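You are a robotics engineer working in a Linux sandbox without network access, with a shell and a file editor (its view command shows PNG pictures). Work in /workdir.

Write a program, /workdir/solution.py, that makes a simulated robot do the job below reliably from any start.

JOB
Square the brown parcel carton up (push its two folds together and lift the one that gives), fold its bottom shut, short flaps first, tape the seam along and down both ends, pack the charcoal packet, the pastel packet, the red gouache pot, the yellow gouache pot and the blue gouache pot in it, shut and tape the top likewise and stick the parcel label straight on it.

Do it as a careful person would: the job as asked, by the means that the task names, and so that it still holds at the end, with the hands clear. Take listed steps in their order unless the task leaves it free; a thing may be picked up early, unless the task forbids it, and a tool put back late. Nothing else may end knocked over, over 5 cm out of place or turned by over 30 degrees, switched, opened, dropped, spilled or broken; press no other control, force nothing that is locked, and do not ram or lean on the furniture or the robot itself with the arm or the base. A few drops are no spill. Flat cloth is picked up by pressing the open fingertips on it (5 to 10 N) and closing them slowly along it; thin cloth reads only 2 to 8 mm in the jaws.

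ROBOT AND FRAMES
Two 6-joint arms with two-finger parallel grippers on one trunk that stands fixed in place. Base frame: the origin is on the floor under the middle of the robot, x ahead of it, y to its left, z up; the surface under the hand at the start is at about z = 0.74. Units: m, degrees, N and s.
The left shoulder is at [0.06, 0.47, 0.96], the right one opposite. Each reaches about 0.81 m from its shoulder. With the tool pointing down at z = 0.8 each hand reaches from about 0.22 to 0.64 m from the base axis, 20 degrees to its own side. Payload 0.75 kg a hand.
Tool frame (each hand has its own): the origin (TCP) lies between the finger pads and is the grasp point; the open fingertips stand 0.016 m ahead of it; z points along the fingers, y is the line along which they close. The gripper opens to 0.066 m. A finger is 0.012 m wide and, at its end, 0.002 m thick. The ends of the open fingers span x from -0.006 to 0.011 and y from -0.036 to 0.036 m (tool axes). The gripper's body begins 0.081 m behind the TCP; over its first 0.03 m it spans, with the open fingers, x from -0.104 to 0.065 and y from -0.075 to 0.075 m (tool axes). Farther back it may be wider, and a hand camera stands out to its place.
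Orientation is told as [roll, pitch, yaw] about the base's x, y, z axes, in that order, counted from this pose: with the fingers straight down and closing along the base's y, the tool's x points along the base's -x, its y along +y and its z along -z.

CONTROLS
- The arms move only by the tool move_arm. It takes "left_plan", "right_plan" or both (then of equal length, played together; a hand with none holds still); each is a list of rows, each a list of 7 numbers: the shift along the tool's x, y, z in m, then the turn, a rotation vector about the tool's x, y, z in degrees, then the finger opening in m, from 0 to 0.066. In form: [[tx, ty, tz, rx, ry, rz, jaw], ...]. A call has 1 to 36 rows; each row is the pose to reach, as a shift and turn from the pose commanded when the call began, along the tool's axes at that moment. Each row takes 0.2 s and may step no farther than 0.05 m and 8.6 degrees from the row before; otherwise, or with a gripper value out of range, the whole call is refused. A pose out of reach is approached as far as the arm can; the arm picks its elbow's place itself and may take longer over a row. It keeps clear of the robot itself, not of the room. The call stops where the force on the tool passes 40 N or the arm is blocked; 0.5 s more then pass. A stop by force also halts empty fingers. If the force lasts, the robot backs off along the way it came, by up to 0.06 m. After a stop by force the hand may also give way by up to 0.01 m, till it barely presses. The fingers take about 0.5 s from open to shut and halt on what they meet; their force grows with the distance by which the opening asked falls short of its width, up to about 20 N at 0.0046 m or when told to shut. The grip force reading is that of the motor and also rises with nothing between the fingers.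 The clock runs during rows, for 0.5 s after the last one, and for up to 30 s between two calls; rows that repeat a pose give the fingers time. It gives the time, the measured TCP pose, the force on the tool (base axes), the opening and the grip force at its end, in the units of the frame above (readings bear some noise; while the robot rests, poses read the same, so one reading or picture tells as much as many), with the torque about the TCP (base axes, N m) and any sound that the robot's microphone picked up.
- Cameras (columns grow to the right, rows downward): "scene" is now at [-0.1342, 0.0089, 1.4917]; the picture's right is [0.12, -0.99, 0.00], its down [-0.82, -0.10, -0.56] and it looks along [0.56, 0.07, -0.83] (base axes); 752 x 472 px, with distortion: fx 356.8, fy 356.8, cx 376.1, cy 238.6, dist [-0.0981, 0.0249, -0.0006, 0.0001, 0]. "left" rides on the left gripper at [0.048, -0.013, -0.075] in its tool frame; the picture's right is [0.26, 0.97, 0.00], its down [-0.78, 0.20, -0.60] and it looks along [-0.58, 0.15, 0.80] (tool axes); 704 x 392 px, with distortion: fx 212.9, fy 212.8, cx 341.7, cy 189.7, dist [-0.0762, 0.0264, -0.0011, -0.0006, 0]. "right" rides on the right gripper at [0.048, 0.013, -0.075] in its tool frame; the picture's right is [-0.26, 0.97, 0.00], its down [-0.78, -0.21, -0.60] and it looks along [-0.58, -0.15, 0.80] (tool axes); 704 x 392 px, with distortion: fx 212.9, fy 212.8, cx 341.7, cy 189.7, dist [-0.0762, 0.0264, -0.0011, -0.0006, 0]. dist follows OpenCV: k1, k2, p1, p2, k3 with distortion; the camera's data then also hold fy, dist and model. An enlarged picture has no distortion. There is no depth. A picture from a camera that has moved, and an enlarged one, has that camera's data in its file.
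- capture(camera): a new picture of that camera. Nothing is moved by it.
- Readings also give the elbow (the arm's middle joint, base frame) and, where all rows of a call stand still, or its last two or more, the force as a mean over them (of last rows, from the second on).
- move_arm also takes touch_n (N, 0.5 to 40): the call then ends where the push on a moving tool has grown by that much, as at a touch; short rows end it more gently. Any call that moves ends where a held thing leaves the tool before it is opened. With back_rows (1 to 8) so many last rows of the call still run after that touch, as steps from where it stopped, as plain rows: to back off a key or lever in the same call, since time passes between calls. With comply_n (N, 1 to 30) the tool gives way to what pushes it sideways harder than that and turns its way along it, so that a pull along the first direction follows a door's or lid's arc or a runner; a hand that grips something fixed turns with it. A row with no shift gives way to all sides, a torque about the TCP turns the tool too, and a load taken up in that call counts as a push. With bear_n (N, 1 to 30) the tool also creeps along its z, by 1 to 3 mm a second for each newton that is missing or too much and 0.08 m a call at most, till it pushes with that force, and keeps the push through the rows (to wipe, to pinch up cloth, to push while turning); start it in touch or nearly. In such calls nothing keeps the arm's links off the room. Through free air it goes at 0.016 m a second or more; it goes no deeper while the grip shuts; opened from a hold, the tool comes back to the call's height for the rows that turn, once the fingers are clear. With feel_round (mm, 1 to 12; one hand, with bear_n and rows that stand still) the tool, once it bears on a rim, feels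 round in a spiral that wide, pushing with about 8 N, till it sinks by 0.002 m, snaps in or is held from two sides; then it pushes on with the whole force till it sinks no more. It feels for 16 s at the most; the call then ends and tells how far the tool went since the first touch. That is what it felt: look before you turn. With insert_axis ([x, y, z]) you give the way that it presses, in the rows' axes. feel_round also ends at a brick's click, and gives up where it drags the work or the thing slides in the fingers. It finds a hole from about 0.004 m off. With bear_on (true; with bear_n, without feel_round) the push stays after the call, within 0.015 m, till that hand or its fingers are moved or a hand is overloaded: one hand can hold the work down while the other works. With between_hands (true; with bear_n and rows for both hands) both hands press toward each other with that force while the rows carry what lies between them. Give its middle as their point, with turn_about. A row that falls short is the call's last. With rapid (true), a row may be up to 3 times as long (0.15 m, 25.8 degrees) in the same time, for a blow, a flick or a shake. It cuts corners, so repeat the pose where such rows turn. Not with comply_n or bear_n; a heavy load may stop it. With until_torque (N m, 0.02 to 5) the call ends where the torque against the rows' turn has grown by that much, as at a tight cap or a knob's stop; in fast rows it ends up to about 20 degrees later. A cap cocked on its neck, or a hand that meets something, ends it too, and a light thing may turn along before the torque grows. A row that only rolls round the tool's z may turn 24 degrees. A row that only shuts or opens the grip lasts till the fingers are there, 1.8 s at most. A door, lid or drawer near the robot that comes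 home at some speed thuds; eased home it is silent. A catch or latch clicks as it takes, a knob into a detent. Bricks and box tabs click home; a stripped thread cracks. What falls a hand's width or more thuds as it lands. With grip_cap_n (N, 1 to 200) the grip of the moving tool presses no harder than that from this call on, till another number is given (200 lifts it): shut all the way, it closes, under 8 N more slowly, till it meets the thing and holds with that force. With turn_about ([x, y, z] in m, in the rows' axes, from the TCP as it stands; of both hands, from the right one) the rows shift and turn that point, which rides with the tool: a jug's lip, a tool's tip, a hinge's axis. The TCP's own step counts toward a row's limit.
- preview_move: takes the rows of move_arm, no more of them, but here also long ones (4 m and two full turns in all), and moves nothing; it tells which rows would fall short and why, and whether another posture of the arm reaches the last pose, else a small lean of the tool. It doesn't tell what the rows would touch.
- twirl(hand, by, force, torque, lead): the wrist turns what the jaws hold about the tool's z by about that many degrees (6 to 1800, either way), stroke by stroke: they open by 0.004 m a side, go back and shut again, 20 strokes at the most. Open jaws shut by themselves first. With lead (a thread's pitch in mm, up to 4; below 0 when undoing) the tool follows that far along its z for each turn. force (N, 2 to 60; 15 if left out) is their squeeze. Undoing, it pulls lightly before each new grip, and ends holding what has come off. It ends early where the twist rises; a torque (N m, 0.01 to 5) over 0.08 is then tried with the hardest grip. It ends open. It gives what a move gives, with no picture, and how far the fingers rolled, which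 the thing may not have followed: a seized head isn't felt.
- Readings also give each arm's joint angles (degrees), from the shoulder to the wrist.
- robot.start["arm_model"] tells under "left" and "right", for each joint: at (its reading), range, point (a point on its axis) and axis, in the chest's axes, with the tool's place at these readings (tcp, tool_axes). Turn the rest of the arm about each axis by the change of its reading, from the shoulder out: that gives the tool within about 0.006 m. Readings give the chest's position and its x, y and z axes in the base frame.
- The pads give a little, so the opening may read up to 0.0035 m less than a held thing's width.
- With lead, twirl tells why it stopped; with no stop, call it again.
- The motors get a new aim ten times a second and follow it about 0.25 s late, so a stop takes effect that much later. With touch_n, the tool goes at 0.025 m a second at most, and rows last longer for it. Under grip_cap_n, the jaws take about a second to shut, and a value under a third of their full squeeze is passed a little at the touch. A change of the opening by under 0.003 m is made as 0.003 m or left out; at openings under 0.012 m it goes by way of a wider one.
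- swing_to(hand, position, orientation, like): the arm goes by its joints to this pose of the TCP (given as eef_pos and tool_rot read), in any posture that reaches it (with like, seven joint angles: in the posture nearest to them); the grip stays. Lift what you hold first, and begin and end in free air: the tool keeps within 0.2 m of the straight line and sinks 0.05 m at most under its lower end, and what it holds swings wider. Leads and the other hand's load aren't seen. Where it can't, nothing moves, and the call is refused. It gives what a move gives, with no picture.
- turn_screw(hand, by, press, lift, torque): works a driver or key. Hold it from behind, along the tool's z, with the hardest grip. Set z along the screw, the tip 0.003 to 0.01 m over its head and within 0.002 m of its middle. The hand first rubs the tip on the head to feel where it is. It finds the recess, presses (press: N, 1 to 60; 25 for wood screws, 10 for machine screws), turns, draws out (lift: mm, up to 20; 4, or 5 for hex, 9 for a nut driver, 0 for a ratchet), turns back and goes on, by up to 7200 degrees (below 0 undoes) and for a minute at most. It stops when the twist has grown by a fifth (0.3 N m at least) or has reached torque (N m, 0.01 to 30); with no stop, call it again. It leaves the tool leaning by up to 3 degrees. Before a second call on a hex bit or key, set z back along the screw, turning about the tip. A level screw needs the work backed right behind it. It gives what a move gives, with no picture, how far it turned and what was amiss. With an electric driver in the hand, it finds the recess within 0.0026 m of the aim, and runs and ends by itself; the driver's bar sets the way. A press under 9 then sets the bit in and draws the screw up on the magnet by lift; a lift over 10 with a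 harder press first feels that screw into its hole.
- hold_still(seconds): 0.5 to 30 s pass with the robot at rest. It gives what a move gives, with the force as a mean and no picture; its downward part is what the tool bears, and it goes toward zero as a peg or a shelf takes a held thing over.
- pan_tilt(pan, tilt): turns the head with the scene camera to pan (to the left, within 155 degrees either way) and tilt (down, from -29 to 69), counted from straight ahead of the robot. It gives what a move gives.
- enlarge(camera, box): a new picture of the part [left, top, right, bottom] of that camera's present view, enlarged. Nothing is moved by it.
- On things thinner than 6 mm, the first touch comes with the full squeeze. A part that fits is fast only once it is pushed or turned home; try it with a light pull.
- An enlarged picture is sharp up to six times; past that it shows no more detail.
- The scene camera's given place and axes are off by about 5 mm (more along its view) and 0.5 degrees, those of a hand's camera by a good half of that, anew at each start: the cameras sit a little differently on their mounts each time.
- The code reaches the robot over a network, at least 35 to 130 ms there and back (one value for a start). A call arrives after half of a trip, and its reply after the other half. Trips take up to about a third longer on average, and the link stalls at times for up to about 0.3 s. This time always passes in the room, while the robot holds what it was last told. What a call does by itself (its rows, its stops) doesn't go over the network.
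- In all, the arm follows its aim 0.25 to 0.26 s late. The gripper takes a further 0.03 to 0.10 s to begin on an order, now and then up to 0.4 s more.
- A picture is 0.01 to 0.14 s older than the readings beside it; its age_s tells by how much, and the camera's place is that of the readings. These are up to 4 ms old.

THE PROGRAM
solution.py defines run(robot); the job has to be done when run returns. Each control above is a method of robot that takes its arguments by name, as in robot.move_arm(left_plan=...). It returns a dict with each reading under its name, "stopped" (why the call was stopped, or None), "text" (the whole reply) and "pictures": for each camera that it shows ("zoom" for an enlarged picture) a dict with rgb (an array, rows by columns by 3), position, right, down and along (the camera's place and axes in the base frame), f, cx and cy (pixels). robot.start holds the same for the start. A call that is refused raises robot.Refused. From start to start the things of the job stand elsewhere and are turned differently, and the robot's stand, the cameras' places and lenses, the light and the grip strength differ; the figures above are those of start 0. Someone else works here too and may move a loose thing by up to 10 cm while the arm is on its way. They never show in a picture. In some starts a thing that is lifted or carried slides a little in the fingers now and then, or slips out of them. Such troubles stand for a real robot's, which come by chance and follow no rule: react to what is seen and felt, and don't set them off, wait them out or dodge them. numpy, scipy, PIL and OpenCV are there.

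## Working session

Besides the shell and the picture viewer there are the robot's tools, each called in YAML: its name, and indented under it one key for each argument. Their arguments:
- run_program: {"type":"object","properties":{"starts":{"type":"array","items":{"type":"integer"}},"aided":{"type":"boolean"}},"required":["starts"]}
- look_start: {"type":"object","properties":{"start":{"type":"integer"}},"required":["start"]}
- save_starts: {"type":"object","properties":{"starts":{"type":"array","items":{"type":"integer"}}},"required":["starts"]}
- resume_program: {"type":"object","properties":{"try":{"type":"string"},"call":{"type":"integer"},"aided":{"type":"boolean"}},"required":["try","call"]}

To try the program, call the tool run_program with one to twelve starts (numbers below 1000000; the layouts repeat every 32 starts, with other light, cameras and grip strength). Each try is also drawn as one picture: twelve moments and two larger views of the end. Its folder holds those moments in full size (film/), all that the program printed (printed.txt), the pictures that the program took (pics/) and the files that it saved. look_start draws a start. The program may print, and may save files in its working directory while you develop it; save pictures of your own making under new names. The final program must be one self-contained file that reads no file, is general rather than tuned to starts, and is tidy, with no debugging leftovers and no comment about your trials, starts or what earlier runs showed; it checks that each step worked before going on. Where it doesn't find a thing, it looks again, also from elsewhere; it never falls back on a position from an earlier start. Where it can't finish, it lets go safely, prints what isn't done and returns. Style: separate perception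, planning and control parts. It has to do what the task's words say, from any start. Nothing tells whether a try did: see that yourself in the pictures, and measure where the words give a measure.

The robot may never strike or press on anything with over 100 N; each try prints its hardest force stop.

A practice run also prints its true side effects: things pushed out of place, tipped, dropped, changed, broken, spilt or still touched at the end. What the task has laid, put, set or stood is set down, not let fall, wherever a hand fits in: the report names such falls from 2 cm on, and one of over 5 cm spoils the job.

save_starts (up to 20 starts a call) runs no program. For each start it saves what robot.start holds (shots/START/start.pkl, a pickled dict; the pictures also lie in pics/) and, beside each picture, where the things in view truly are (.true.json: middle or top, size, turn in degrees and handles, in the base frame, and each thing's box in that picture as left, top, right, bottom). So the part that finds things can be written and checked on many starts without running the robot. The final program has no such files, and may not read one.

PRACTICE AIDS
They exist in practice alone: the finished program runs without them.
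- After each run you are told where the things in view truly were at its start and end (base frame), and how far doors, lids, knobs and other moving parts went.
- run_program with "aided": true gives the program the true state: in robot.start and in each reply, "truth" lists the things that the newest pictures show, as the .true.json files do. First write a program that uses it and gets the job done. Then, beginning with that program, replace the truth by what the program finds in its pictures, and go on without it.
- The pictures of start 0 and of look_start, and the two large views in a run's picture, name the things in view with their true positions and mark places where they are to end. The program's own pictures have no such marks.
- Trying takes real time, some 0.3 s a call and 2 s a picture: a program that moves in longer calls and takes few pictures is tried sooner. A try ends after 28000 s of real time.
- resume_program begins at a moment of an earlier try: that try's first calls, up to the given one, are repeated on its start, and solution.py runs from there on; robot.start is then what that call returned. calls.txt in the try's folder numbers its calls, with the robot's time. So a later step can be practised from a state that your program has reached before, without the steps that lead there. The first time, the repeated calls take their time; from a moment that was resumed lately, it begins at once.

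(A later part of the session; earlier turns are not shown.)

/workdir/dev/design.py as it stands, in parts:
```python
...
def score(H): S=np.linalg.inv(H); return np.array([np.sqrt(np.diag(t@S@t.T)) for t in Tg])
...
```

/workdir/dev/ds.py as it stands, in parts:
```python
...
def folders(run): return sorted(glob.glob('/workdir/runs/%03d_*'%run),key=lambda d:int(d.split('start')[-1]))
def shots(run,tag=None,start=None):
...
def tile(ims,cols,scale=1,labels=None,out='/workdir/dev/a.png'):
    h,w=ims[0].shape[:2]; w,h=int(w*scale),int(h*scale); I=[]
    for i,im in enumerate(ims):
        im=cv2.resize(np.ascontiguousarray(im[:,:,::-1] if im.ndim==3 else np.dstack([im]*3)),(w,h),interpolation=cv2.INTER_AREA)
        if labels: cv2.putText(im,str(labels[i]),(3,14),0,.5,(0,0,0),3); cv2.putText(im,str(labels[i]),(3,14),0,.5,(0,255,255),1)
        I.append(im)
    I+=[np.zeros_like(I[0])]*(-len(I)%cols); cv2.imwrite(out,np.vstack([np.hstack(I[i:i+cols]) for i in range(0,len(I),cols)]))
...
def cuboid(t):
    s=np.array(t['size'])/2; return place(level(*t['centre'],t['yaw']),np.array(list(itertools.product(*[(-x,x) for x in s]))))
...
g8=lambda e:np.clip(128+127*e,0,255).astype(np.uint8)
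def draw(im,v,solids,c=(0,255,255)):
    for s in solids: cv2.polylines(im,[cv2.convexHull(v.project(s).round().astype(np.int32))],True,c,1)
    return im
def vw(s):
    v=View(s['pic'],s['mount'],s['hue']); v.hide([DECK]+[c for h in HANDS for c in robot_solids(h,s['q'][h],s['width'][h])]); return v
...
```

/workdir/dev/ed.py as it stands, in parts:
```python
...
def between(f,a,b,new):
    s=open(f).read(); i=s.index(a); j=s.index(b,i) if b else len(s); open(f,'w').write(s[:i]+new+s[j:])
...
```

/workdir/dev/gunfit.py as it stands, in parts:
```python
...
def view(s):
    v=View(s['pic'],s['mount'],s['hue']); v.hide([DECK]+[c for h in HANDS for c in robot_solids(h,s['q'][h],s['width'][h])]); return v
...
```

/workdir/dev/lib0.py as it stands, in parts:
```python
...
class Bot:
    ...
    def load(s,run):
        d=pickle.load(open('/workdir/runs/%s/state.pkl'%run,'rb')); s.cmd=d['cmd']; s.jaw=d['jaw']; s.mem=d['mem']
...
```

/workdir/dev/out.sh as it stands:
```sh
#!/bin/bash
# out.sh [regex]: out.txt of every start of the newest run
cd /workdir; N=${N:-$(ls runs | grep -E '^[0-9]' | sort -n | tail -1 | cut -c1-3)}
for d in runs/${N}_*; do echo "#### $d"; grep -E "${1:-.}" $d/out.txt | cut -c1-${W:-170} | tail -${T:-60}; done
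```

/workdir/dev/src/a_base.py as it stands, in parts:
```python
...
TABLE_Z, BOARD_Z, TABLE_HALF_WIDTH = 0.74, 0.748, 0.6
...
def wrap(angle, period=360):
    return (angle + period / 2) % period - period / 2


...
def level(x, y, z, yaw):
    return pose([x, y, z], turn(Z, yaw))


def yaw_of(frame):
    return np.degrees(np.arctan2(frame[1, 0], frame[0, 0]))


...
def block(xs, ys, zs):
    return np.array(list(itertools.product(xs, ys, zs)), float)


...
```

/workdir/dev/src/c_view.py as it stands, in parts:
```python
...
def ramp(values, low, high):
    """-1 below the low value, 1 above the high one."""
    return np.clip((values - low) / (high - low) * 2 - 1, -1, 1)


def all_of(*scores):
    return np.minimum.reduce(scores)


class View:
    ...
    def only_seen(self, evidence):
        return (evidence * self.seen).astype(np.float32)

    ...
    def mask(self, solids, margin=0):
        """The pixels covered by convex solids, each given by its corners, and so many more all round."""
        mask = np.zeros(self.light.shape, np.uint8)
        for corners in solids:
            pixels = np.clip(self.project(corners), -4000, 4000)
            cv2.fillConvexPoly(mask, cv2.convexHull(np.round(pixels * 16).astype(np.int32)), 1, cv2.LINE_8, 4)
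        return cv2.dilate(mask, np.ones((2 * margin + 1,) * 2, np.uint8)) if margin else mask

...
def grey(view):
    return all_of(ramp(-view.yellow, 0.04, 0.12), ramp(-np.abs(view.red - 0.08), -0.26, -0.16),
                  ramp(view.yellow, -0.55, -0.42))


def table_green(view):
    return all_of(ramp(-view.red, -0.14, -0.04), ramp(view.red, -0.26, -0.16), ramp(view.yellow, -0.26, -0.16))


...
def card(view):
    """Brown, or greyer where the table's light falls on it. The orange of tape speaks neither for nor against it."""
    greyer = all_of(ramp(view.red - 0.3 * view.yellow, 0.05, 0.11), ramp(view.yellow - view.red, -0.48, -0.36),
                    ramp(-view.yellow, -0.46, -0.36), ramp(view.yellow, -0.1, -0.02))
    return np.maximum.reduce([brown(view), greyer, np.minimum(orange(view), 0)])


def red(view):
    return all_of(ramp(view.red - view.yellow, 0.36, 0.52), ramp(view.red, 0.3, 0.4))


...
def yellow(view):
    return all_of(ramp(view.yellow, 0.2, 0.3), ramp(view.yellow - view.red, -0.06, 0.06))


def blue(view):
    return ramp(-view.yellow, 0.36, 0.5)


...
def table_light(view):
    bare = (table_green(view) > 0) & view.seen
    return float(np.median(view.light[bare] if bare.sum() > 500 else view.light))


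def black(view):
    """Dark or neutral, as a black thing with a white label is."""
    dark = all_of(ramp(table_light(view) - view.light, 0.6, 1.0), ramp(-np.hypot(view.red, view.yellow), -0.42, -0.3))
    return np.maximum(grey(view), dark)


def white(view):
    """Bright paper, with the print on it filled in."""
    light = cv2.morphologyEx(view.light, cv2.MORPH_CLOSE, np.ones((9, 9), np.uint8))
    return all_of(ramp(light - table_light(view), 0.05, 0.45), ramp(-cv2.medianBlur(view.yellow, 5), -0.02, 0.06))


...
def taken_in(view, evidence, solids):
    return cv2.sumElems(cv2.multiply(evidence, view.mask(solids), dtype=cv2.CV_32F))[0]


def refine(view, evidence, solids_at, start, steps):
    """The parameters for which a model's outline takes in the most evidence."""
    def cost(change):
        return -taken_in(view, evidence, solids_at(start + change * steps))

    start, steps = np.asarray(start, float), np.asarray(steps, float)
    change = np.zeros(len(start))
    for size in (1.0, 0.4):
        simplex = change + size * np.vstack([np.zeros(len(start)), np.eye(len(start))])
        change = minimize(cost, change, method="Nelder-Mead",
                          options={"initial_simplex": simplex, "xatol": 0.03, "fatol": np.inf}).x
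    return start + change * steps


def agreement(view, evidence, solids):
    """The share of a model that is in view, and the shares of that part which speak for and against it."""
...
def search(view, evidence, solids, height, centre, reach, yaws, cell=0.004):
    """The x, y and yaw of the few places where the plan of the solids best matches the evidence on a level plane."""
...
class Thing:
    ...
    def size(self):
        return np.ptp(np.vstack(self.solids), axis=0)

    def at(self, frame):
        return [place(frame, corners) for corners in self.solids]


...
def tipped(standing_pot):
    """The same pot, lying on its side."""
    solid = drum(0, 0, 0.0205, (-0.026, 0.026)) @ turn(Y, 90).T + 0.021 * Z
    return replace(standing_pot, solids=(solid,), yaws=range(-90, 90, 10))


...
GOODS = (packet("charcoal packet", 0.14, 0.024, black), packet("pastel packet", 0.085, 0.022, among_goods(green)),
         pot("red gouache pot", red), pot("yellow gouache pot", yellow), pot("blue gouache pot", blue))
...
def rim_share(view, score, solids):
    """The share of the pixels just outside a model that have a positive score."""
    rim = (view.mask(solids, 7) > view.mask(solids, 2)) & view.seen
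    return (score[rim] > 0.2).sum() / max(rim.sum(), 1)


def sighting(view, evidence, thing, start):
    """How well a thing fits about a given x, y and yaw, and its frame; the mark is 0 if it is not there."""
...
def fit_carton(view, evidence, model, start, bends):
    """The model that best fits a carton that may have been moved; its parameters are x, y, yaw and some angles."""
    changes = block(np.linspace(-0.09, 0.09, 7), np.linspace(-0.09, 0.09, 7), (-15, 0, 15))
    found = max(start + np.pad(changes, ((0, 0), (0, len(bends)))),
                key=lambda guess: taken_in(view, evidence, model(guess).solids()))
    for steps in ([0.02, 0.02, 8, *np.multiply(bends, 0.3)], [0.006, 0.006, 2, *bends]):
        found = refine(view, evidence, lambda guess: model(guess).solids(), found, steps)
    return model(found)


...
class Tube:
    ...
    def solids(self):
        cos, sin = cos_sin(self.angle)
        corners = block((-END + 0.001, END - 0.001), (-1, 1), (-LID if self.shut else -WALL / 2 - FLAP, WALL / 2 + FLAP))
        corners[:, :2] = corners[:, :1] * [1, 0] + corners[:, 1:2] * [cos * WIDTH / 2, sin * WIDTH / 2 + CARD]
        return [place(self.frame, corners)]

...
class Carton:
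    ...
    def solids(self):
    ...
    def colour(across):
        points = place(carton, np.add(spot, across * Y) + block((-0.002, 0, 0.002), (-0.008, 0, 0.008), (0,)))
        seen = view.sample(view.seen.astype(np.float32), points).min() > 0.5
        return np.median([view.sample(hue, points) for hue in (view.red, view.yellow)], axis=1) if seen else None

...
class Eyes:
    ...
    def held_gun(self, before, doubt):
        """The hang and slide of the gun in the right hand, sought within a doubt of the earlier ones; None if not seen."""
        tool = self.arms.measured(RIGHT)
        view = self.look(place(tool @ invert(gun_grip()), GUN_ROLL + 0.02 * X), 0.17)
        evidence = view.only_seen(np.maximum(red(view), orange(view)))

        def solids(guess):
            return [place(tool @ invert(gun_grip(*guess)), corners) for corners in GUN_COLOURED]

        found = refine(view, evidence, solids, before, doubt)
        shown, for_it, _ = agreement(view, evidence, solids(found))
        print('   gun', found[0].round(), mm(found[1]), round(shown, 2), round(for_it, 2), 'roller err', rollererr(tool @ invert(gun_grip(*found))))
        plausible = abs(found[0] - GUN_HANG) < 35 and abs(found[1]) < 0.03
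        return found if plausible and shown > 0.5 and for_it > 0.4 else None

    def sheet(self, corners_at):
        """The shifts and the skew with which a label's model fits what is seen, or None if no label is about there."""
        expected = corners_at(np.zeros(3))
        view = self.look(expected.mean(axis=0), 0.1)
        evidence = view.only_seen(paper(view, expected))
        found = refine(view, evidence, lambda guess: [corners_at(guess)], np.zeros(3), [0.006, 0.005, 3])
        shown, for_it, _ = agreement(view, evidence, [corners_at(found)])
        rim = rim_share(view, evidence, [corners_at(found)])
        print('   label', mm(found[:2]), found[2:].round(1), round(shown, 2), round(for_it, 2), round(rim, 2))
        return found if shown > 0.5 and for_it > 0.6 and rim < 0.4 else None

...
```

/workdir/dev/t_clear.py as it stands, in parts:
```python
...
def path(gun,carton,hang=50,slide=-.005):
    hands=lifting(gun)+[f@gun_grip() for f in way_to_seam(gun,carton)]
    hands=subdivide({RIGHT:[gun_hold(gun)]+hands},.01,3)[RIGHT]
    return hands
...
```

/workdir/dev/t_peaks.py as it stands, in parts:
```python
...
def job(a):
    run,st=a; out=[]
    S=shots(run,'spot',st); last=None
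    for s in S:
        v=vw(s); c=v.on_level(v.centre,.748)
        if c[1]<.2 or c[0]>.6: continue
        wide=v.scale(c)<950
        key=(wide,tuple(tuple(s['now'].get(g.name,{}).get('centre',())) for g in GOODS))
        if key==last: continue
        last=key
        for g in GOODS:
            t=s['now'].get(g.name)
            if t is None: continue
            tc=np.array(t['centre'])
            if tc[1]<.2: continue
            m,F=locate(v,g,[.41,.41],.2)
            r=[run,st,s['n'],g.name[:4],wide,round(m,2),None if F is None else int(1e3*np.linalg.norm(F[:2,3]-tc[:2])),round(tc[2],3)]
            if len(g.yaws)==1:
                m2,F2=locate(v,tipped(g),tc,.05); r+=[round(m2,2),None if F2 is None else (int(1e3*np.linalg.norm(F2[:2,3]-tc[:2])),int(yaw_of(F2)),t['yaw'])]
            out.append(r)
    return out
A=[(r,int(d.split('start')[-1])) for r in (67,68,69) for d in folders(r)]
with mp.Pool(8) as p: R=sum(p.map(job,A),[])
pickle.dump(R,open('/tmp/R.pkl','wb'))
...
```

```bash
cd /workdir/dev && sed -i 's/c=v.on_level(v.centre,.748)/c=v.on_level(np.array(v.light.shape[::-1])\/2,.748)/; s/mp.Pool(8)/mp.Pool(2)/' t_peaks.py && sed -i 's/g.name\[:4\],wide,round(m,2)/g.name[:4],int(v.scale(c)),round(float(m),2)/; s/round(tc\[2\],3)/round(float(tc[2]),3)/; s/round(m2,2)/round(float(m2),2)/' t_peaks.py && time python3 t_peaks.py
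```

```text
1163 bad:
[67, 0, 366, 'red ', 1195, 0.0, 275, 0.774, 0.0, (3, -96, 120.0)]
[67, 0, 366, 'yell', 1195, 1.68, 243, 0.774, 0.0, (6, 37, 120.0)]
[67, 0, 366, 'blue', 1195, 0.0, 3, 0.774, 0.0, (7, 43, 120.0)]
[67, 1, 361, 'yell', 1182, 0.0, 1, 0.774, 0.0, (4, 30, 102.0)]
[67, 2, 307, 'yell', 897, 1.73, 199, 0.774, 1.55, (9, 49, -87.0)]
[67, 2, 308, 'yell', 969, 1.74, 198, 0.774, 1.55, (9, 48, -87.0)]
[67, 2, 311, 'yell', 791, 1.74, 198, 0.774, 1.53, (9, 46, -87.0)]
[67, 2, 315, 'yell', 1197, 1.72, 200, 0.774, 0.0, (5, 47, -87.0)]
[67, 2, 330, 'yell', 969, 1.75, 197, 0.774, 1.56, (9, 46, -87.0)]
[67, 2, 333, 'yell', 897, 1.72, 197, 0.774, 1.55, (9, 50, -87.0)]
[67, 2, 336, 'yell', 1440, 1.73, 195, 0.774, 1.65, (7, 43, -87.0)]
[67, 2, 351, 'yell', 969, 1.72, 198, 0.774, 1.55, (9, 47, -87.0)]
[67, 2, 370, 'yell', 969, 1.74, 198, 0.774, 1.56, (9, 48, -87.0)]
[67, 4, 316, 'red ', 1193, 0.0, 9, 0.774, 0.0, (7, 53, -101.0)]
[67, 6, 355, 'yell', 1200, 1.74, 218, 0.774, 0.0, (9, 50, -87.0)]
[67, 7, 336, 'yell', 1168, 0.0, 3, 0.774, 0.0, (1, 19, 104.0)]
[67, 13, 427, 'blue', 886, 0.0, 18, 0.774, 0.0, (23, 32, -47.0)]
[67, 13, 431, 'blue', 785, 0.0, 18, 0.774, 0.0, (22, 36, -47.0)]
[67, 13, 452, 'blue', 886, 0.0, 18, 0.774, 0.0, (23, 32, -47.0)]
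[67, 13, 467, 'yell', 961, 1.62, 254, 0.774, 1.51, (5, 38, -47.0)]
[67, 13, 467, 'blue', 961, 0.0, 5, 0.774, 0.0, (7, 41, -47.0)]
[67, 13, 486, 'blue', 961, 0.0, 5, 0.774, 0.0, (5, 40, -47.0)]
[67, 14, 384, 'red ', 1168, 0.0, 3, 0.774, 0.0, (11, -48, 84.0)]
[67, 14, 384, 'yell', 1168, 1.69, 296, 0.774, 0.0, (5, 29, 84.0)]
[67, 14, 420, 'red ', 1393, 0.0, 266, 0.774, 0.0, (97, 58, 84.0)]
[67, 14, 420, 'yell', 1393, 1.67, 295, 0.774, 0.0, (12, -57, 84.0)]
[68, 1, 319, 'yell', 1187, 0.0, 1, 0.774, 0.0, (5, 31, 102.0)]
[68, 15, 319, 'red ', 1179, 0.0, 2, 0.774, 0.0, (3, 54, -109.0)]
[68, 32, 356, 'red ', 1172, 0.0, 273, 0.774, 0.0, (15, -28, 120.0)]
[68, 32, 356, 'blue', 1172, 0.0, 3, 0.774, 0.0, (6, 40, 120.0)]
[68, 35, 325, 'yell', 1178, 1.56, 278, 0.774, 0.0, (11, -54, 102.0)]
[68, 38, 311, 'yell', 886, 1.78, 218, 0.774, 1.49, (9, 50, -87.0)]
[68, 38, 312, 'yell', 959, 1.78, 219, 0.774, 1.51, (9, 50, -87.0)]
[68, 38, 315, 'yell', 786, 1.79, 219, 0.774, 0.0, (9, 51, -87.0)]
[68, 38, 332, 'yell', 959, 1.79, 219, 0.774, 1.53, (9, 50, -87.0)]
[68, 38, 335, 'yell', 886, 1.79, 218, 0.774, 1.49, (9, 48, -87.0)]
[68, 38, 338, 'yell', 1427, 1.75, 218, 0.774, 1.57, (9, 47, -87.0)]
[68, 38, 353, 'yell', 959, 1.77, 218, 0.774, 1.54, (9, 44, -87.0)]
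[68, 38, 373, 'yell', 959, 1.78, 218, 0.774, 1.57, (9, 44, -87.0)]
[68, 42, 326, 'yell', 1192, 0.0, 2, 0.774, 0.0, (1, 49, -87.0)]
[68, 42, 360, 'red ', 1435, 0.0, 87, 0.774, 0.0, (52, -74, -87.0)]
[68, 42, 360, 'yell', 1435, 0.0, 241, 0.774, 0.0, (20, -89, -87.0)]
[68, 44, 356, 'red ', 1373, 0.0, 3, 0.774, 0.0, (8, -33, 62.0)]
[69, 34, 312, 'yell', 883, 1.77, 196, 0.774, 1.54, (7, 46, -87.0)]
[69, 34, 313, 'yell', 956, 1.75, 196, 0.774, 1.54, (8, 45, -87.0)]
[69, 34, 316, 'yell', 786, 1.75, 195, 0.774, 1.52, (8, 45, -87.0)]
[69, 34, 333, 'yell', 956, 1.75, 197, 0.774, 1.53, (8, 45, -87.0)]
[69, 34, 336, 'yell', 883, 1.76, 196, 0.774, 1.53, (8, 44, -87.0)]
[69, 34, 339, 'yell', 1418, 1.74, 196, 0.774, 1.57, (8, 44, -87.0)]
[69, 34, 355, 'yell', 956, 1.74, 196, 0.774, 1.53, (8, 46, -87.0)]
103
stand 795 [-0.04 -0.04 -0.02  0.04  0.18  2.  ]
lying 15 [0.06  0.063 0.078 0.1   0.132 0.15 ]
[[69, 39, 383, 'yell', 960, 1.67, 301, 0.769, 1.55, (4, -38, -127.0)], [69, 39, 385, 'yell', 657, 1.61, 301, 0.769, 1.55, (4, -38, -127.0)], [69, 39, 397, 'yell', 959, 1.65, 301, 0.769, 1.56, (4, -39, -127.0)], [69, 39, 411, 'yell', 959, 1.69, 301, 0.769, 1.55, (5, -39, -127.0)], [69, 39, 413, 'yell', 655, 1.64, 302, 0.769, 1.54, (4, -35, -127.0)], [69, 39, 425, 'yell', 959, 1.67, 301, 0.769, 1.56, (4, -38, -127.0)], [69, 39, 427, 'yell', 655, 1.68, 301, 0.769, 1.56, (4, -41, -127.0)], [69, 39, 437, 'yell', 927, 1.67, 301, 0.769, 1.57, (5, -39, -127.0)]]
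real	7m43.821s
user	11m14.401s
sys	0m1.905s
```

```bash
cd /workdir/dev && cat > /tmp/e1.py <<'E'
import sys; sys.path.insert(0,'/workdir/dev'); from ed import *
between(C,'def sighting(view','def fit_carton','''def sighting(view, evidence, thing, start):
    """The frame of a thing about a given x, y and yaw, and how well it fits there; None if it is not there."""
    found = start
    for foot in (thing.foot, TABLE_Z):
        found = refine(view, evidence, lambda guess: thing.at(level(*guess[:2], foot, guess[2])),
                       found, [0.006, 0.006, 4.0 * (len(thing.yaws) > 1)])
        frame = level(*found[:2], foot, found[2])
        if foot != BOARD_Z or rim_share(view, table_green(view), thing.at(frame)) < 0.8:
            break
    shown, for_it, against_it = agreement(view, evidence, thing.at(frame))
    rim = rim_share(view, evidence, thing.at(frame))
    on_table = abs(frame[1, 3]) < TABLE_HALF_WIDTH - 0.02
    fits = rim < 0.55 and shown > 0.45 and for_it > 0.42 and against_it < 0.25
    return (frame, for_it - against_it - rim) if on_table and fits else None


def locate(view, thing, near, reach):
    """The likeliest sighting of a thing near a place, or None if the picture does not show it."""
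    evidence = view.only_seen(thing.colour(view))
    height = thing.foot + np.vstack(thing.solids)[:, 2].max() - 0.3 * thing.size[2]
    starts = search(view, evidence, thing.solids, height, near, reach, thing.yaws)
    return next(filter(None, (sighting(view, evidence, thing, start) for start in starts)), None)


''')
E
python3 /tmp/e1.py; cat > t_peaks.py <<'E'
from ds import *
import multiprocessing as mp
R0=pickle.load(open('/tmp/R.pkl','rb'))
todo=[r for r in R0 if r[5]==0 or r[6]>14 or (len(r)>8 and r[7]<=.772)]+R0[::25]
def job(a):
    run,st=a; out=[]; S={s['n']:s for s in shots(run,'spot',st)}
    for r in todo:
        if tuple(r[:2])!=a: continue
        s=S[r[2]]; v=vw(s); g=[g for g in GOODS if g.name[:4]==r[3]][0]; tc=np.array(s['now'][g.name]['centre'])
        f=locate(v,g,[.41,.41],.2); o=[run,st,r[2],r[3],r[4],None if f is None else int(1e3*np.linalg.norm(f[0][:2,3]-tc[:2])),None if f is None else round(float(f[1]),2),r[7]]
        if len(g.yaws)==1 and f:
            f2=locate(v,tipped(g),f[0][:2,3],.03); o+=[None if f2 is None else (round(float(f2[1]),2),int(1e3*np.linalg.norm(f2[0][:2,3]-tc[:2])),int(yaw_of(f2[0])))]
        out.append(o)
    return out
with mp.Pool(2) as p: R=sum(p.map(job,sorted({tuple(r[:2]) for r in todo})),[])
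print(len(R),'wrong',[r for r in R if r[5] is not None and r[5]>14])
print('none',[r[:5] for r in R if r[5] is None])
print('lying',[r for r in R if len(r)>8 and r[7]<=.772][:5])
print('stand',np.percentile([r[6]-r[8][0] for r in R if len(r)>8 and r[7]>.772 and r[8]],[0,10,50,90]))
E
time python3 t_peaks.py
```

```text
150 wrong [[69, 45, 316, 'blue', 781, 18, 0.42, 0.774, None]]
none [[67, 0, 366, 'red ', 1195], [67, 0, 366, 'yell', 1195], [67, 0, 366, 'blue', 1195], [67, 1, 361, 'yell', 1182], [67, 2, 315, 'yell', 1197], [67, 4, 316, 'red ', 1193], [67, 6, 355, 'yell', 1200], [67, 7, 336, 'yell', 1168], [67, 13, 427, 'blue', 886], [67, 13, 431, 'blue', 785], [67, 13, 452, 'blue', 886], [67, 13, 467, 'blue', 961], [67, 13, 486, 'blue', 961], [67, 14, 384, 'red ', 1168], [67, 14, 384, 'yell', 1168], [67, 14, 420, 'red ', 1393], [67, 14, 420, 'yell', 1393], [68, 1, 319, 'yell', 1187], [68, 15, 319, 'red ', 1179], [68, 32, 356, 'red ', 1172], [68, 32, 356, 'blue', 1172], [68, 35, 325, 'yell', 1178], [68, 42, 326, 'yell', 1192], [68, 42, 360, 'red ', 1435], [68, 42, 360, 'yell', 1435], [68, 44, 356, 'red ', 1373], [69, 36, 396, 'red ', 1184], [69, 37, 347, 'yell', 1133], [69, 37, 361, 'blue', 946], [69, 39, 318, 'yell', 1178], [69, 39, 383, 'yell', 960], [69, 39, 385, 'yell', 657], [69, 39, 397, 'yell', 959], [69, 39, 399, 'yell', 655], [69, 39, 411, 'yell', 959], [69, 39, 413, 'yell', 655], [69, 39, 425, 'yell', 959], [69, 39, 427, 'yell', 655], [69, 39, 435, 'yell', 1622], [69, 39, 437, 'yell', 927], [69, 39, 449, 'yell', 963], [69, 39, 451, 'yell', 655], [69, 39, 459, 'yell', 1612], [69, 39, 461, 'yell', 927], [69, 39, 473, 'yell', 959], [69, 39, 475, 'yell', 656], [69, 39, 483, 'yell', 1626], [69, 39, 485, 'yell', 930], [69, 39, 497, 'yell', 960], [69, 39, 499, 'yell',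 654], [69, 40, 326, 'char', 889], [69, 40, 327, 'char', 961], [69, 40, 330, 'char', 790], [69, 40, 344, 'char', 961], [69, 40, 347, 'char', 790], [69, 40, 361, 'char', 961], [69, 40, 364, 'char', 790], [69, 40, 378, 'char', 961], [69, 40, 381, 'char', 790], [69, 40, 395, 'char', 960], [69, 40, 398, 'char', 787], [69, 40, 412, 'char', 960], [69, 40, 415, 'char', 789], [69, 40, 429, 'char', 960], [69, 40, 432, 'char', 790], [69, 40, 446, 'char', 960], [69, 40, 449, 'char', 787], [69, 40, 326, 'char', 889], [69, 40, 361, 'char', 961], [69, 40, 398, 'char', 787], [69, 40, 446, 'char', 960], [69, 43, 351, 'red ', 1183], [69, 43, 351, 'yell', 1183], [69, 74, 351, 'yell', 1184]]
lying []
stand [-0.05  -0.028  0.07   0.11 ]
real	0m48.188s
user	1m16.427s
sys	0m2.431s
```

```bash
cd /workdir/dev && cat > t_p2.py <<'E'
from ds import *
ims=[]
for run,st,n,gi in((69,40,330,0),(69,39,383,3),(67,13,427,4),(69,37,361,4)):
    s=[s for s in shots(run,'spot',st) if s['n']==n][0]; v=vw(s); g=GOODS[gi]; e=v.only_seen(g.colour(v)); t=s['now'][g.name]
    h=g.foot+g.size[2]*.7; im=s['pic']['rgb'].copy(); print(st,t['centre'],t['yaw'])
    for a in search(v,e,g.solids,h,[.41,.41],.2,g.yaws)+[[*t['centre'][:2],wrap(t['yaw']+90*0,180)*(gi<2)]]:
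        f=refine(v,e,lambda q:g.at(level(*q[:2],g.foot,q[2])),a,[.006,.006,4.*(gi<2)]); F=level(*f[:2],g.foot,f[2]); draw(im,v,g.at(F))
        print('  ',np.round(a,3),f,np.round(agreement(v,e,g.at(F)),2),round(rim_share(v,e,g.at(F)),2))
    ims+=[im,g8(e)]
tile(ims,4,.5)
E
python3 t_p2.py
```

```text
40 [0.545, 0.393, 0.76] -84.0
   [  0.55    0.394 -84.   ] [  0.549   0.395 -85.096] [1.   0.59 0.34] 0.0
   [  0.545   0.393 -84.   ] [  0.548   0.395 -85.929] [1.   0.59 0.34] 0.0
39 [0.492, 0.363, 0.769] -127.0
   [0.49 0.35 0.  ] [0.483 0.361 0.   ] [1.   0.45 0.27] 0.18
   [0.338 0.606 0.   ] [0.37  0.639 0.   ] [1.   0.95 0.02] 0.27
   [0.492 0.363 0.   ] [0.485 0.355 0.   ] [1.   0.45 0.27] 0.18
13 [0.401, 0.36, 0.774] -47.0
   [0.398 0.362 0.   ] [0.413 0.374 0.   ] [1.   0.61 0.26] 0.0
   [ 0.401  0.36  -0.   ] [ 0.412  0.374 -0.   ] [1.   0.61 0.26] 0.0
37 [0.379, 0.434, 0.774] -59.0
   [0.382 0.43  0.   ] [0.403 0.446 0.   ] [1.   0.67 0.25] 0.0
   [ 0.379  0.434 -0.   ] [ 0.403  0.445 -0.   ] [1.   0.67 0.25] 0.0
```

View /workdir/dev/a.png

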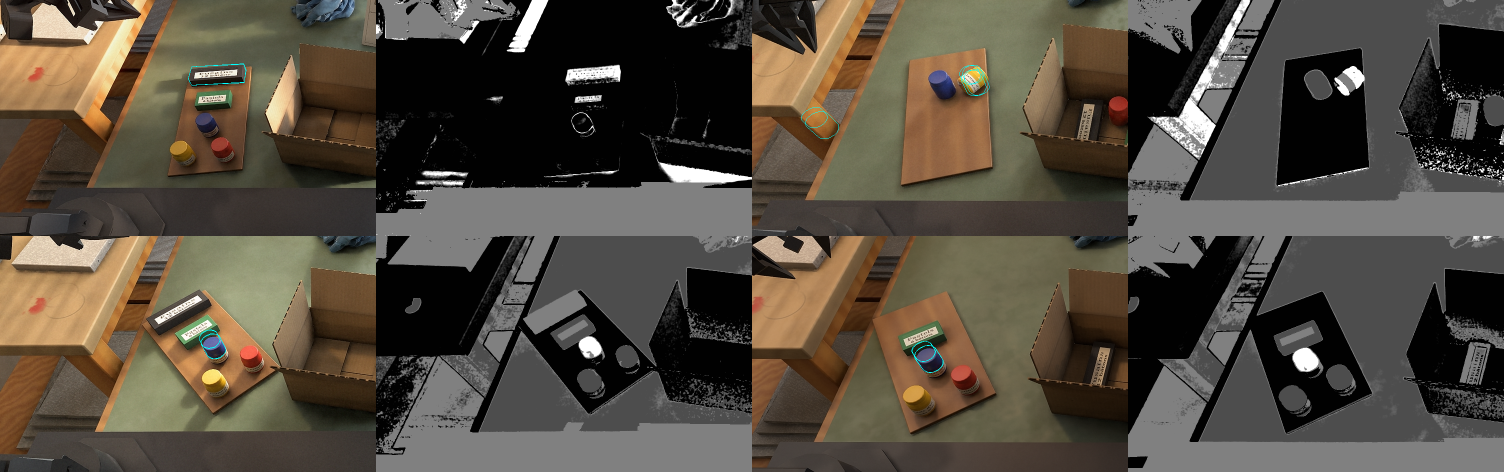

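```bash
cd /workdir/dev && cat > t_p3.py <<'E'
from ds import *
ims=[];rows=[]
for run in (67,68,69):
  for d in folders(run):
    st=int(d.split('start')[-1]); S=[s for s in shots(run,'spot',st) if 'charcoal packet' in s['now'] and s['now']['charcoal packet']['centre'][1]>.25 and 'parcel goods board' in s['now'] and s['n']>200]
    if not S: continue
    s=S[0]; v=vw(s); T=s['now']; tl=table_light(v)
    m=lambda n,g=0:v.mask([cuboid(T[n])],g)>0
    board=cv2.erode(m('parcel goods board').astype('u1'),np.ones((15,15),'u1'))>0
    for g in GOODS: board&=~m(g.name,8)
    ch=cv2.erode(m('charcoal packet').astype('u1'),np.ones((7,7),'u1'))>0
    lo=ch&(v.light<np.percentile(v.light[ch],30)); hi=ch&(v.light>np.percentile(v.light[ch],75))
    f=lambda M:'%5.2f %5.2f %5.2f'%(np.median(v.red[M]),np.median(v.yellow[M]),np.median(v.light[M])-tl)
    pl=m('blue gouache pot')&(v.light>np.median(v.light[board])+.25)&(blue(v)<0)
    print('%3d'%st,'board',f(board),'| wall',f(lo),'| paper',f(hi),'| potlab',f(pl) if pl.sum()>40 else '')
    rows.append(s)
pickle.dump(rows,open('/tmp/goods.pkl','wb'))
E
python3 t_p3.py
```

```text
  0 board  0.40  0.15 -0.09 | wall  0.13 -0.14 -2.07 | paper  0.14 -0.09  0.65 | potlab 
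  1 board  0.36  0.14  0.07 | wall  0.16 -0.07 -1.89 | paper  0.09 -0.10  0.69 | potlab 
  2 board  0.38  0.14  0.03 | wall  0.24  0.03 -1.69 | paper  0.08 -0.14  0.75 | potlab 
  4 board  0.37  0.16 -0.03 | wall  0.13 -0.16 -0.44 | paper  0.01 -0.20  0.74 | potlab 
  5 board  0.32  0.12  0.04 | wall  0.15 -0.07 -1.48 | paper  0.04 -0.24  0.52 | potlab 
  6 board  0.41  0.18 -0.10 | wall  0.15 -0.15 -0.48 | paper  0.12 -0.12  0.83 | potlab 
  7 board  0.36  0.15  0.04 | wall  0.12 -0.15 -0.78 | paper  0.12 -0.08  0.64 | potlab Traceback (most recent call last):
  File "/workdir/dev/t_p3.py", line 12, in <module>
    lo=ch&(v.light<np.percentile(v.light[ch],30)); hi=ch&(v.light>np.percentile(v.light[ch],75))
                   ~~~~~~~~~~~~~^^^^^^^^^^^^^^^^
    return _quantile_unchecked(
        a, q, axis, out, overwrite_input, method, keepdims, weights)
    return _ureduce(a,
                    func=_quantile_ureduce_func,
    ...<5 lines>...
                    overwrite_input=overwrite_input,
                    method=method)
    r = func(a, **kwargs)
    result = _quantile(arr,
                       quantiles=q,
    ...<2 lines>...
                       out=out,
                       weights=wgt)
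    slices_having_nans = np.isnan(arr[-1, ...])
                                  ~~~^^^^^^^^^
IndexError: index -1 is out of bounds for axis 0 with size 0
```

```bash
cd /workdir/dev && sed -i "s/^    lo=ch/    if ch.sum()<200: continue\n    lo=ch/; s/and s\['n'\]>200\]/and s['n']>200 and 'blue gouache pot' in s['now']]/" t_p3.py && python3 t_p3.py 2>&1 | tail -24 | cut -c1-120
```

```text
  2 board  0.38  0.14  0.03 | wall  0.24  0.03 -1.69 | paper  0.08 -0.14  0.75 | potlab 
  4 board  0.37  0.16 -0.03 | wall  0.13 -0.16 -0.44 | paper  0.01 -0.20  0.74 | potlab 
  5 board  0.32  0.12  0.04 | wall  0.15 -0.07 -1.48 | paper  0.04 -0.24  0.52 | potlab 
  6 board  0.41  0.18 -0.10 | wall  0.15 -0.15 -0.48 | paper  0.12 -0.12  0.83 | potlab 
  7 board  0.36  0.15  0.04 | wall  0.12 -0.15 -0.78 | paper  0.12 -0.08  0.64 | potlab 
 14 board  0.40  0.17 -0.12 | wall  0.13 -0.16 -1.10 | paper  0.15 -0.09  0.65 | potlab  0.13 -0.16  0.51
  1 board  0.36  0.14  0.07 | wall  0.16 -0.07 -1.90 | paper  0.09 -0.10  0.70 | potlab 
 15 board  0.40  0.18 -0.05 | wall  0.13 -0.01 -1.24 | paper  0.05 -0.13  0.67 | potlab 
 32 board  0.42  0.19 -0.14 | wall  0.12 -0.15 -1.69 | paper  0.16 -0.08  0.58 | potlab 
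 35 board  0.39  0.17 -0.13 | wall  0.16 -0.09 -1.49 | paper  0.05 -0.16  0.67 | potlab  0.19 -0.22  0.24
 38 board  0.33  0.09  0.04 | wall  0.15 -0.14 -0.92 | paper  0.03 -0.16  0.72 | potlab 
 41 board  0.36  0.19 -0.07 | wall  0.12 -0.13 -1.28 | paper  0.09 -0.11  0.60 | potlab  0.06 -0.21  0.58
 42 board  0.37  0.12 -0.01 | wall  0.23  0.03 -1.65 | paper  0.07 -0.14  0.71 | potlab 
 44 board  0.39  0.19 -0.31 | wall  0.12 -0.18 -0.71 | paper  0.08 -0.13  0.66 | potlab  0.12 -0.20  0.26
 33 board  0.34  0.16  0.03 | wall  0.17 -0.01 -1.73 | paper  0.08 -0.13  0.60 | potlab 
 34 board  0.36  0.12  0.03 | wall  0.26  0.05 -1.64 | paper  0.08 -0.14  0.75 | potlab 
 36 board  0.42  0.18 -0.18 | wall  0.13 -0.15 -0.56 | paper  0.08 -0.13  0.63 | potlab 
 37 board  0.34  0.11  0.04 | wall  0.23 -0.03 -1.74 | paper  0.05 -0.14  0.70 | potlab 
 39 board  0.38  0.16  0.02 | wall  0.15 -0.12 -1.08 | paper  0.11 -0.10  0.68 | potlab 
 40 board  0.40  0.18 -0.08 | wall  0.33  0.18 -1.42 | paper  0.05 -0.15  0.98 | potlab 
 43 board  0.33  0.15 -0.00 | wall  0.28  0.19 -1.71 | paper -0.02 -0.27  0.50 | potlab 
 45 board  0.34  0.12  0.06 | wall  0.14 -0.13 -1.35 | paper  0.05 -0.20  0.63 | potlab 
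 46 board  0.33  0.12  0.05 | wall  0.16 -0.13 -1.83 | paper  0.05 -0.17  0.67 | potlab 
 74 board  0.39  0.15 -0.02 | wall  0.23  0.02 -1.75 | paper  0.09 -0.13  0.78 | potlab 
```

```bash
cd /workdir/dev && cat > /tmp/e1.py <<'E'
import sys; sys.path.insert(0,'/workdir/dev'); from ed import *
between(C,'def black(view','def white','''def black(view):
    """Dark or neutral, as a black thing with a white label is. What is dark and tinted may be either."""
    dark = ramp(table_light(view) - view.light, 0.6, 1.0)
    untinted = ramp(-np.hypot(view.red, view.yellow), -0.42, -0.3)
    return np.maximum(grey(view), all_of(dark, np.maximum(untinted, 0)))


''')
E
python3 /tmp/e1.py; cat > t_p4.py <<'E'
from ds import *
import ds
rows=pickle.load(open('/tmp/goods.pkl','rb'))+[s for s in shots(67,'spot',13) if s['n']==427]+[s for s in shots(69,'spot',37) if s['n']==361]
old=ds.taken_in
new=lambda v,e,S:sum(old(v,e,[c]) for c in S)
new2=lambda v,e,S:old(v,e,S)+old(v,e,S[-1:])
E={k:[] for k in 'abc'}; M={k:[] for k in 'abc'}; CH=[]
for s in rows:
    v=vw(s)
    for g in GOODS:
        if g.name not in s['now']: continue
        tc=np.array(s['now'][g.name]['centre'])
        if tc[1]<.25: continue
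        e=v.only_seen(g.colour(v))
        if g is GOODS[0]:
            f=locate(v,g,[.41,.41],.2); CH.append(None if f is None else int(1e3*np.linalg.norm(f[0][:2,3]-tc[:2])))
        if len(g.yaws)>1: continue
        for k,fn in zip('abc',(old,new,new2)):
            ds.taken_in=fn; f=refine(v,e,lambda q:g.at(level(*q[:2],g.foot,0)),[*tc[:2],0],[.006,.006,0]); E[k].append(1e3*(f[:2]-tc[:2])); M[k].append(agreement(v,e,g.at(level(*f[:2],g.foot,0)))[1:])
        ds.taken_in=old
print(CH)
for k in E: print(k,np.mean(E[k],0),np.percentile(np.linalg.norm(E[k],axis=1),[50,90,97,100]),np.percentile(M[k],[0,3,97,100],axis=0).T.ravel())
E
python3 t_p4.py
```

```text
[4, 4, 8, 11, 6, 12, 7, 1, 3, 2, 4, 4, 10, 4, 3, 6, 5, 5, 10, 6, 6, 1, 2, 13, 1, 4, 14]
a [0.22  2.561] [ 3.672  8.724 17.803 26.393] [0.578 0.653 0.968 0.977 0.002 0.008 0.245 0.259]
b [-0.418  2.01 ] [ 3.708  8.595  9.68  10.248] [0.576 0.65  0.967 0.976 0.003 0.009 0.222 0.243]
c [-2.096  0.849] [ 4.553  8.291 10.292 10.39 ] [0.573 0.651 0.969 0.974 0.007 0.016 0.228 0.238]
```

```bash
cd /workdir/dev && cat > /tmp/e1.py <<'E'
import sys; sys.path.insert(0,'/workdir/dev'); from ed import *
between(C,'def refine(view','    start, steps =','''def refine(score, start, steps):
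    """The parameters near the given ones that score highest."""
    def cost(change):
        return -score(start + change * steps)

''')
between(C,'    found = start\n    for foot in','        frame = level(*found','''    found = start
    for foot in (thing.foot, TABLE_Z):
        found = refine(lambda guess: sum(taken_in(view, evidence, [corners]) for corners in thing.at(level(*guess[:2], foot, guess[2]))),
                       found, [0.006, 0.006, 4.0 * (len(thing.yaws) > 1)])
''')
sub(C,'''    found = start
    for foot in (thing.foot, TABLE_Z):
        found = refine(lambda guess: sum(taken_in(view, evidence, [corners]) for corners in thing.at(level(*guess[:2], foot, guess[2]))),
                       found, [0.006, 0.006, 4.0 * (len(thing.yaws) > 1)])
''','''    def score(height, guess):
        return sum(taken_in(view, evidence, [corners]) for corners in thing.at(level(*guess[:2], height, guess[2])))

    found = start
    for foot in (thing.foot, TABLE_Z):
        found = refine(partial(score, foot), found, [0.006, 0.006, 4.0 * (len(thing.yaws) > 1)])
''')
sub(C,'for_it > 0.42 and against_it < 0.25\n    return (frame','for_it > 0.42 and against_it < 0.6 * min(for_it, 0.6)\n    return (frame')
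between(C,'    changes = block(np.linspace(-0.09','    return model(found)','''    def score(guess):
        return taken_in(view, evidence, model(guess).solids())

    changes = block(np.linspace(-0.09, 0.09, 7), np.linspace(-0.09, 0.09, 7), (-15, 0, 15))
    found = max(start + np.pad(changes, ((0, 0), (0, len(bends)))), key=score)
    for steps in ([0.02, 0.02, 8, *np.multiply(bends, 0.3)], [0.006, 0.006, 2, *bends]):
        found = refine(score, found, steps)
''')
sub(C,'found = refine(view, evidence, solids, before, doubt)','found = refine(lambda guess: taken_in(view, evidence, solids(guess)), before, doubt)')
sub(C,'found = refine(view, evidence, lambda guess: [corners_at(guess)], np.zeros(3), [0.006, 0.005, 3])','found = refine(lambda guess: taken_in(view, evidence, [corners_at(guess)]), np.zeros(3), [0.006, 0.005, 3])')
E
python3 /tmp/e1.py; grep -n "refine(" src/*.py overlay.py dry*.py | cut -c1-150; time python3 t_peaks.py
```

```text
src/c_view.py:149:def refine(score, start, steps):
src/c_view.py:280:        found = refine(partial(score, foot), found, [0.006, 0.006, 4.0 * (len(thing.yaws) > 1)])
src/c_view.py:307:        found = refine(score, found, steps)
src/c_view.py:622:        found = refine(lambda guess: taken_in(view, evidence, solids(guess)), before, doubt)
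src/c_view.py:633:        found = refine(lambda guess: taken_in(view, evidence, [corners_at(guess)]), np.zeros(3), [0.006, 0.005, 3])
150 wrong []
none [[67, 0, 366, 'red ', 1195], [67, 0, 366, 'yell', 1195], [67, 0, 366, 'blue', 1195], [67, 1, 361, 'yell', 1182], [67, 4, 316, 'red ', 1193], [67, 7, 336, 'yell', 1168], [67, 14, 384, 'red ', 1168], [67, 14, 384, 'yell', 1168], [67, 14, 420, 'red ', 1393], [67, 14, 420, 'yell', 1393], [68, 1, 319, 'yell', 1187], [68, 15, 319, 'red ', 1179], [68, 32, 356, 'red ', 1172], [68, 32, 356, 'blue', 1172], [68, 35, 325, 'yell', 1178], [68, 42, 360, 'red ', 1435], [68, 42, 360, 'yell', 1435], [68, 44, 356, 'red ', 1373], [69, 36, 396, 'red ', 1184], [69, 37, 347, 'yell', 1133], [69, 39, 318, 'yell', 1178], [69, 39, 383, 'yell', 960], [69, 39, 397, 'yell', 959], [69, 39, 411, 'yell', 959], [69, 39, 413, 'yell', 655], [69, 39, 425, 'yell', 959], [69, 39, 427, 'yell', 655], [69, 39, 435, 'yell', 1622], [69, 39, 437, 'yell', 927], [69, 39, 449, 'yell', 963], [69, 39, 451, 'yell', 655], [69, 39, 459, 'yell', 1612], [69, 39, 461, 'yell', 927], [69, 39, 473, 'yell', 959], [69, 39, 483, 'yell', 1626], [69, 39, 485, 'yell', 930], [69, 39, 497, 'yell', 960], [69, 43, 351, 'red ', 1183]]
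lying [[69, 39, 385, 'yell', 657, 10, 0.04, 0.769, (0.55, 4, -41)], [69, 39, 399, 'yell', 655, 11, 0.06, 0.769, (0.55, 4, -38)], [69, 39, 475, 'yell', 656, 11, 0.06, 0.769, (0.56, 4, -39)], [69, 39, 499, 'yell', 654, 13, 0.05, 0.769, (0.55, 4, -41)]]
stand [-0.05 -0.02  0.06  0.11]
real	1m14.571s
user	1m50.842s
sys	0m2.368s
```

```bash
cd /workdir/dev && N=069 ./out.sh ' grip ' | head -12 | cut -c1-150; cat > t_p5.py <<'E'
from ds import *
ims=[]
for d in folders(69)+folders(68):
    run=int(d.split('/')[-1][:3]); st=int(d.split('start')[-1]); A=shots(run,None,st); S=[s for s in A if s['tag']=='sheet']
    if not S: continue
    o=[]
    for s in S[:2]+S[-1:]:
        v=vw(s); H,W=v.light.shape; M=np.zeros((H,W),bool); M[H//2-35:H//2+35,W//2-35:W//2+35]=1; M&=v.seen
        o.append('%d card %.2f white %.2f'%(s['n'],(card(v)[M]>.2).mean(),(white(v)[M]>.2).mean()))
    print(run,st,*o,sep=' | ')
    if st==43 and run==69: print([(s['tag'],s['n']) for s in A[-16:]]); ims=[s['pic']['rgb'] for s in A if s['tag'] in('peeled','sheet')]
tile(ims,5,.4)
E
python3 t_p5.py
```

```text
#### runs/069_start33
[324] grip l p[320 365 770] e[ 0  0 -3] w44
[342] grip l p[401 383 770] e[ 0  0 -1] w44
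[359] grip l p[400 382 770] e[ 1 -1 -1] w44
[383] grip l p[556 462 788] e[ 1 -1 -2] w41
[401] grip l p[573 375 783] e[-1  0 -7] w40
[420] grip l p[490 404 790] e[-1  1  0] w41
#### runs/069_start34
[323] grip l p[560 380 770] e[-2 -1 -3] w44
[342] grip l p[478 375 768] e[ 0 -1 -3] w44
[363] grip l p[315 321 789] e[-2  0 -1] w42
[381] grip l p[310 411 786] e[ 0  0 -4] w42
69 | 33 | 615 card 0.00 white 0.89 | 618 card 0.01 white 0.88 | 650 card 0.00 white 1.00
69 | 34 | 592 card 0.00 white 0.86 | 595 card 0.03 white 0.89 | 627 card 0.00 white 1.00
69 | 36 | 694 card 0.69 white 0.83 | 697 card 0.69 white 0.81 | 729 card 0.00 white 1.00
69 | 37 | 643 card 0.00 white 0.81 | 646 card 0.00 white 0.78 | 678 card 0.02 white 0.98
69 | 43 | 623 card 0.00 white 0.86 | 626 card 0.08 white 0.88 | 658 card 0.00 white 1.00
[('spot', 608), ('carton', 609), ('spot', 611), ('spot', 613), ('Lpeeled', 618), ('carton', 619), ('Lhover', 622), ('sheet', 623), ('Lhover', 625), ('sheet', 626), ('Llaid', 628), ('Loff', 634), ('carton', 638), ('sheet', 639), ('carton', 657), ('sheet', 658)]
69 | 45 | 580 card 0.00 white 0.90 | 583 card 0.01 white 0.89 | 615 card 0.00 white 1.00
69 | 46 | 647 card 1.00 white 0.00 | 649 card 1.00 white 0.00 | 710 card 1.00 white 0.00
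69 | 74 | 1076 card 0.03 white 0.85 | 1079 card 0.04 white 0.87 | 1111 card 0.00 white 1.00
68 | 1 | 595 card 0.04 white 0.89 | 598 card 0.10 white 0.90 | 630 card 0.00 white 1.00
68 | 15 | 587 card 0.37 white 0.78 | 590 card 0.48 white 0.82 | 622 card 0.00 white 1.00
68 | 32 | 641 card 0.17 white 0.87 | 644 card 0.27 white 0.88 | 676 card 0.00 white 1.00
68 | 35 | 591 card 0.11 white 0.34 | 594 card 0.26 white 0.27 | 626 card 0.00 white 1.00
68 | 38 | 590 card 0.02 white 0.76 | 593 card 0.15 white 0.76 | 625 card 0.00 white 1.00
68 | 41 | 625 card 0.05 white 0.75 | 628 card 0.04 white 0.77 | 660 card 0.00 white 1.00
68 | 42 | 616 card 0.00 white 0.92 | 619 card 0.05 white 0.92 | 651 card 0.00 white 1.00
68 | 44 | 647 card 0.03 white 0.37 | 650 card 0.05 white 0.10 | 682 card 0.00 white 1.00
```

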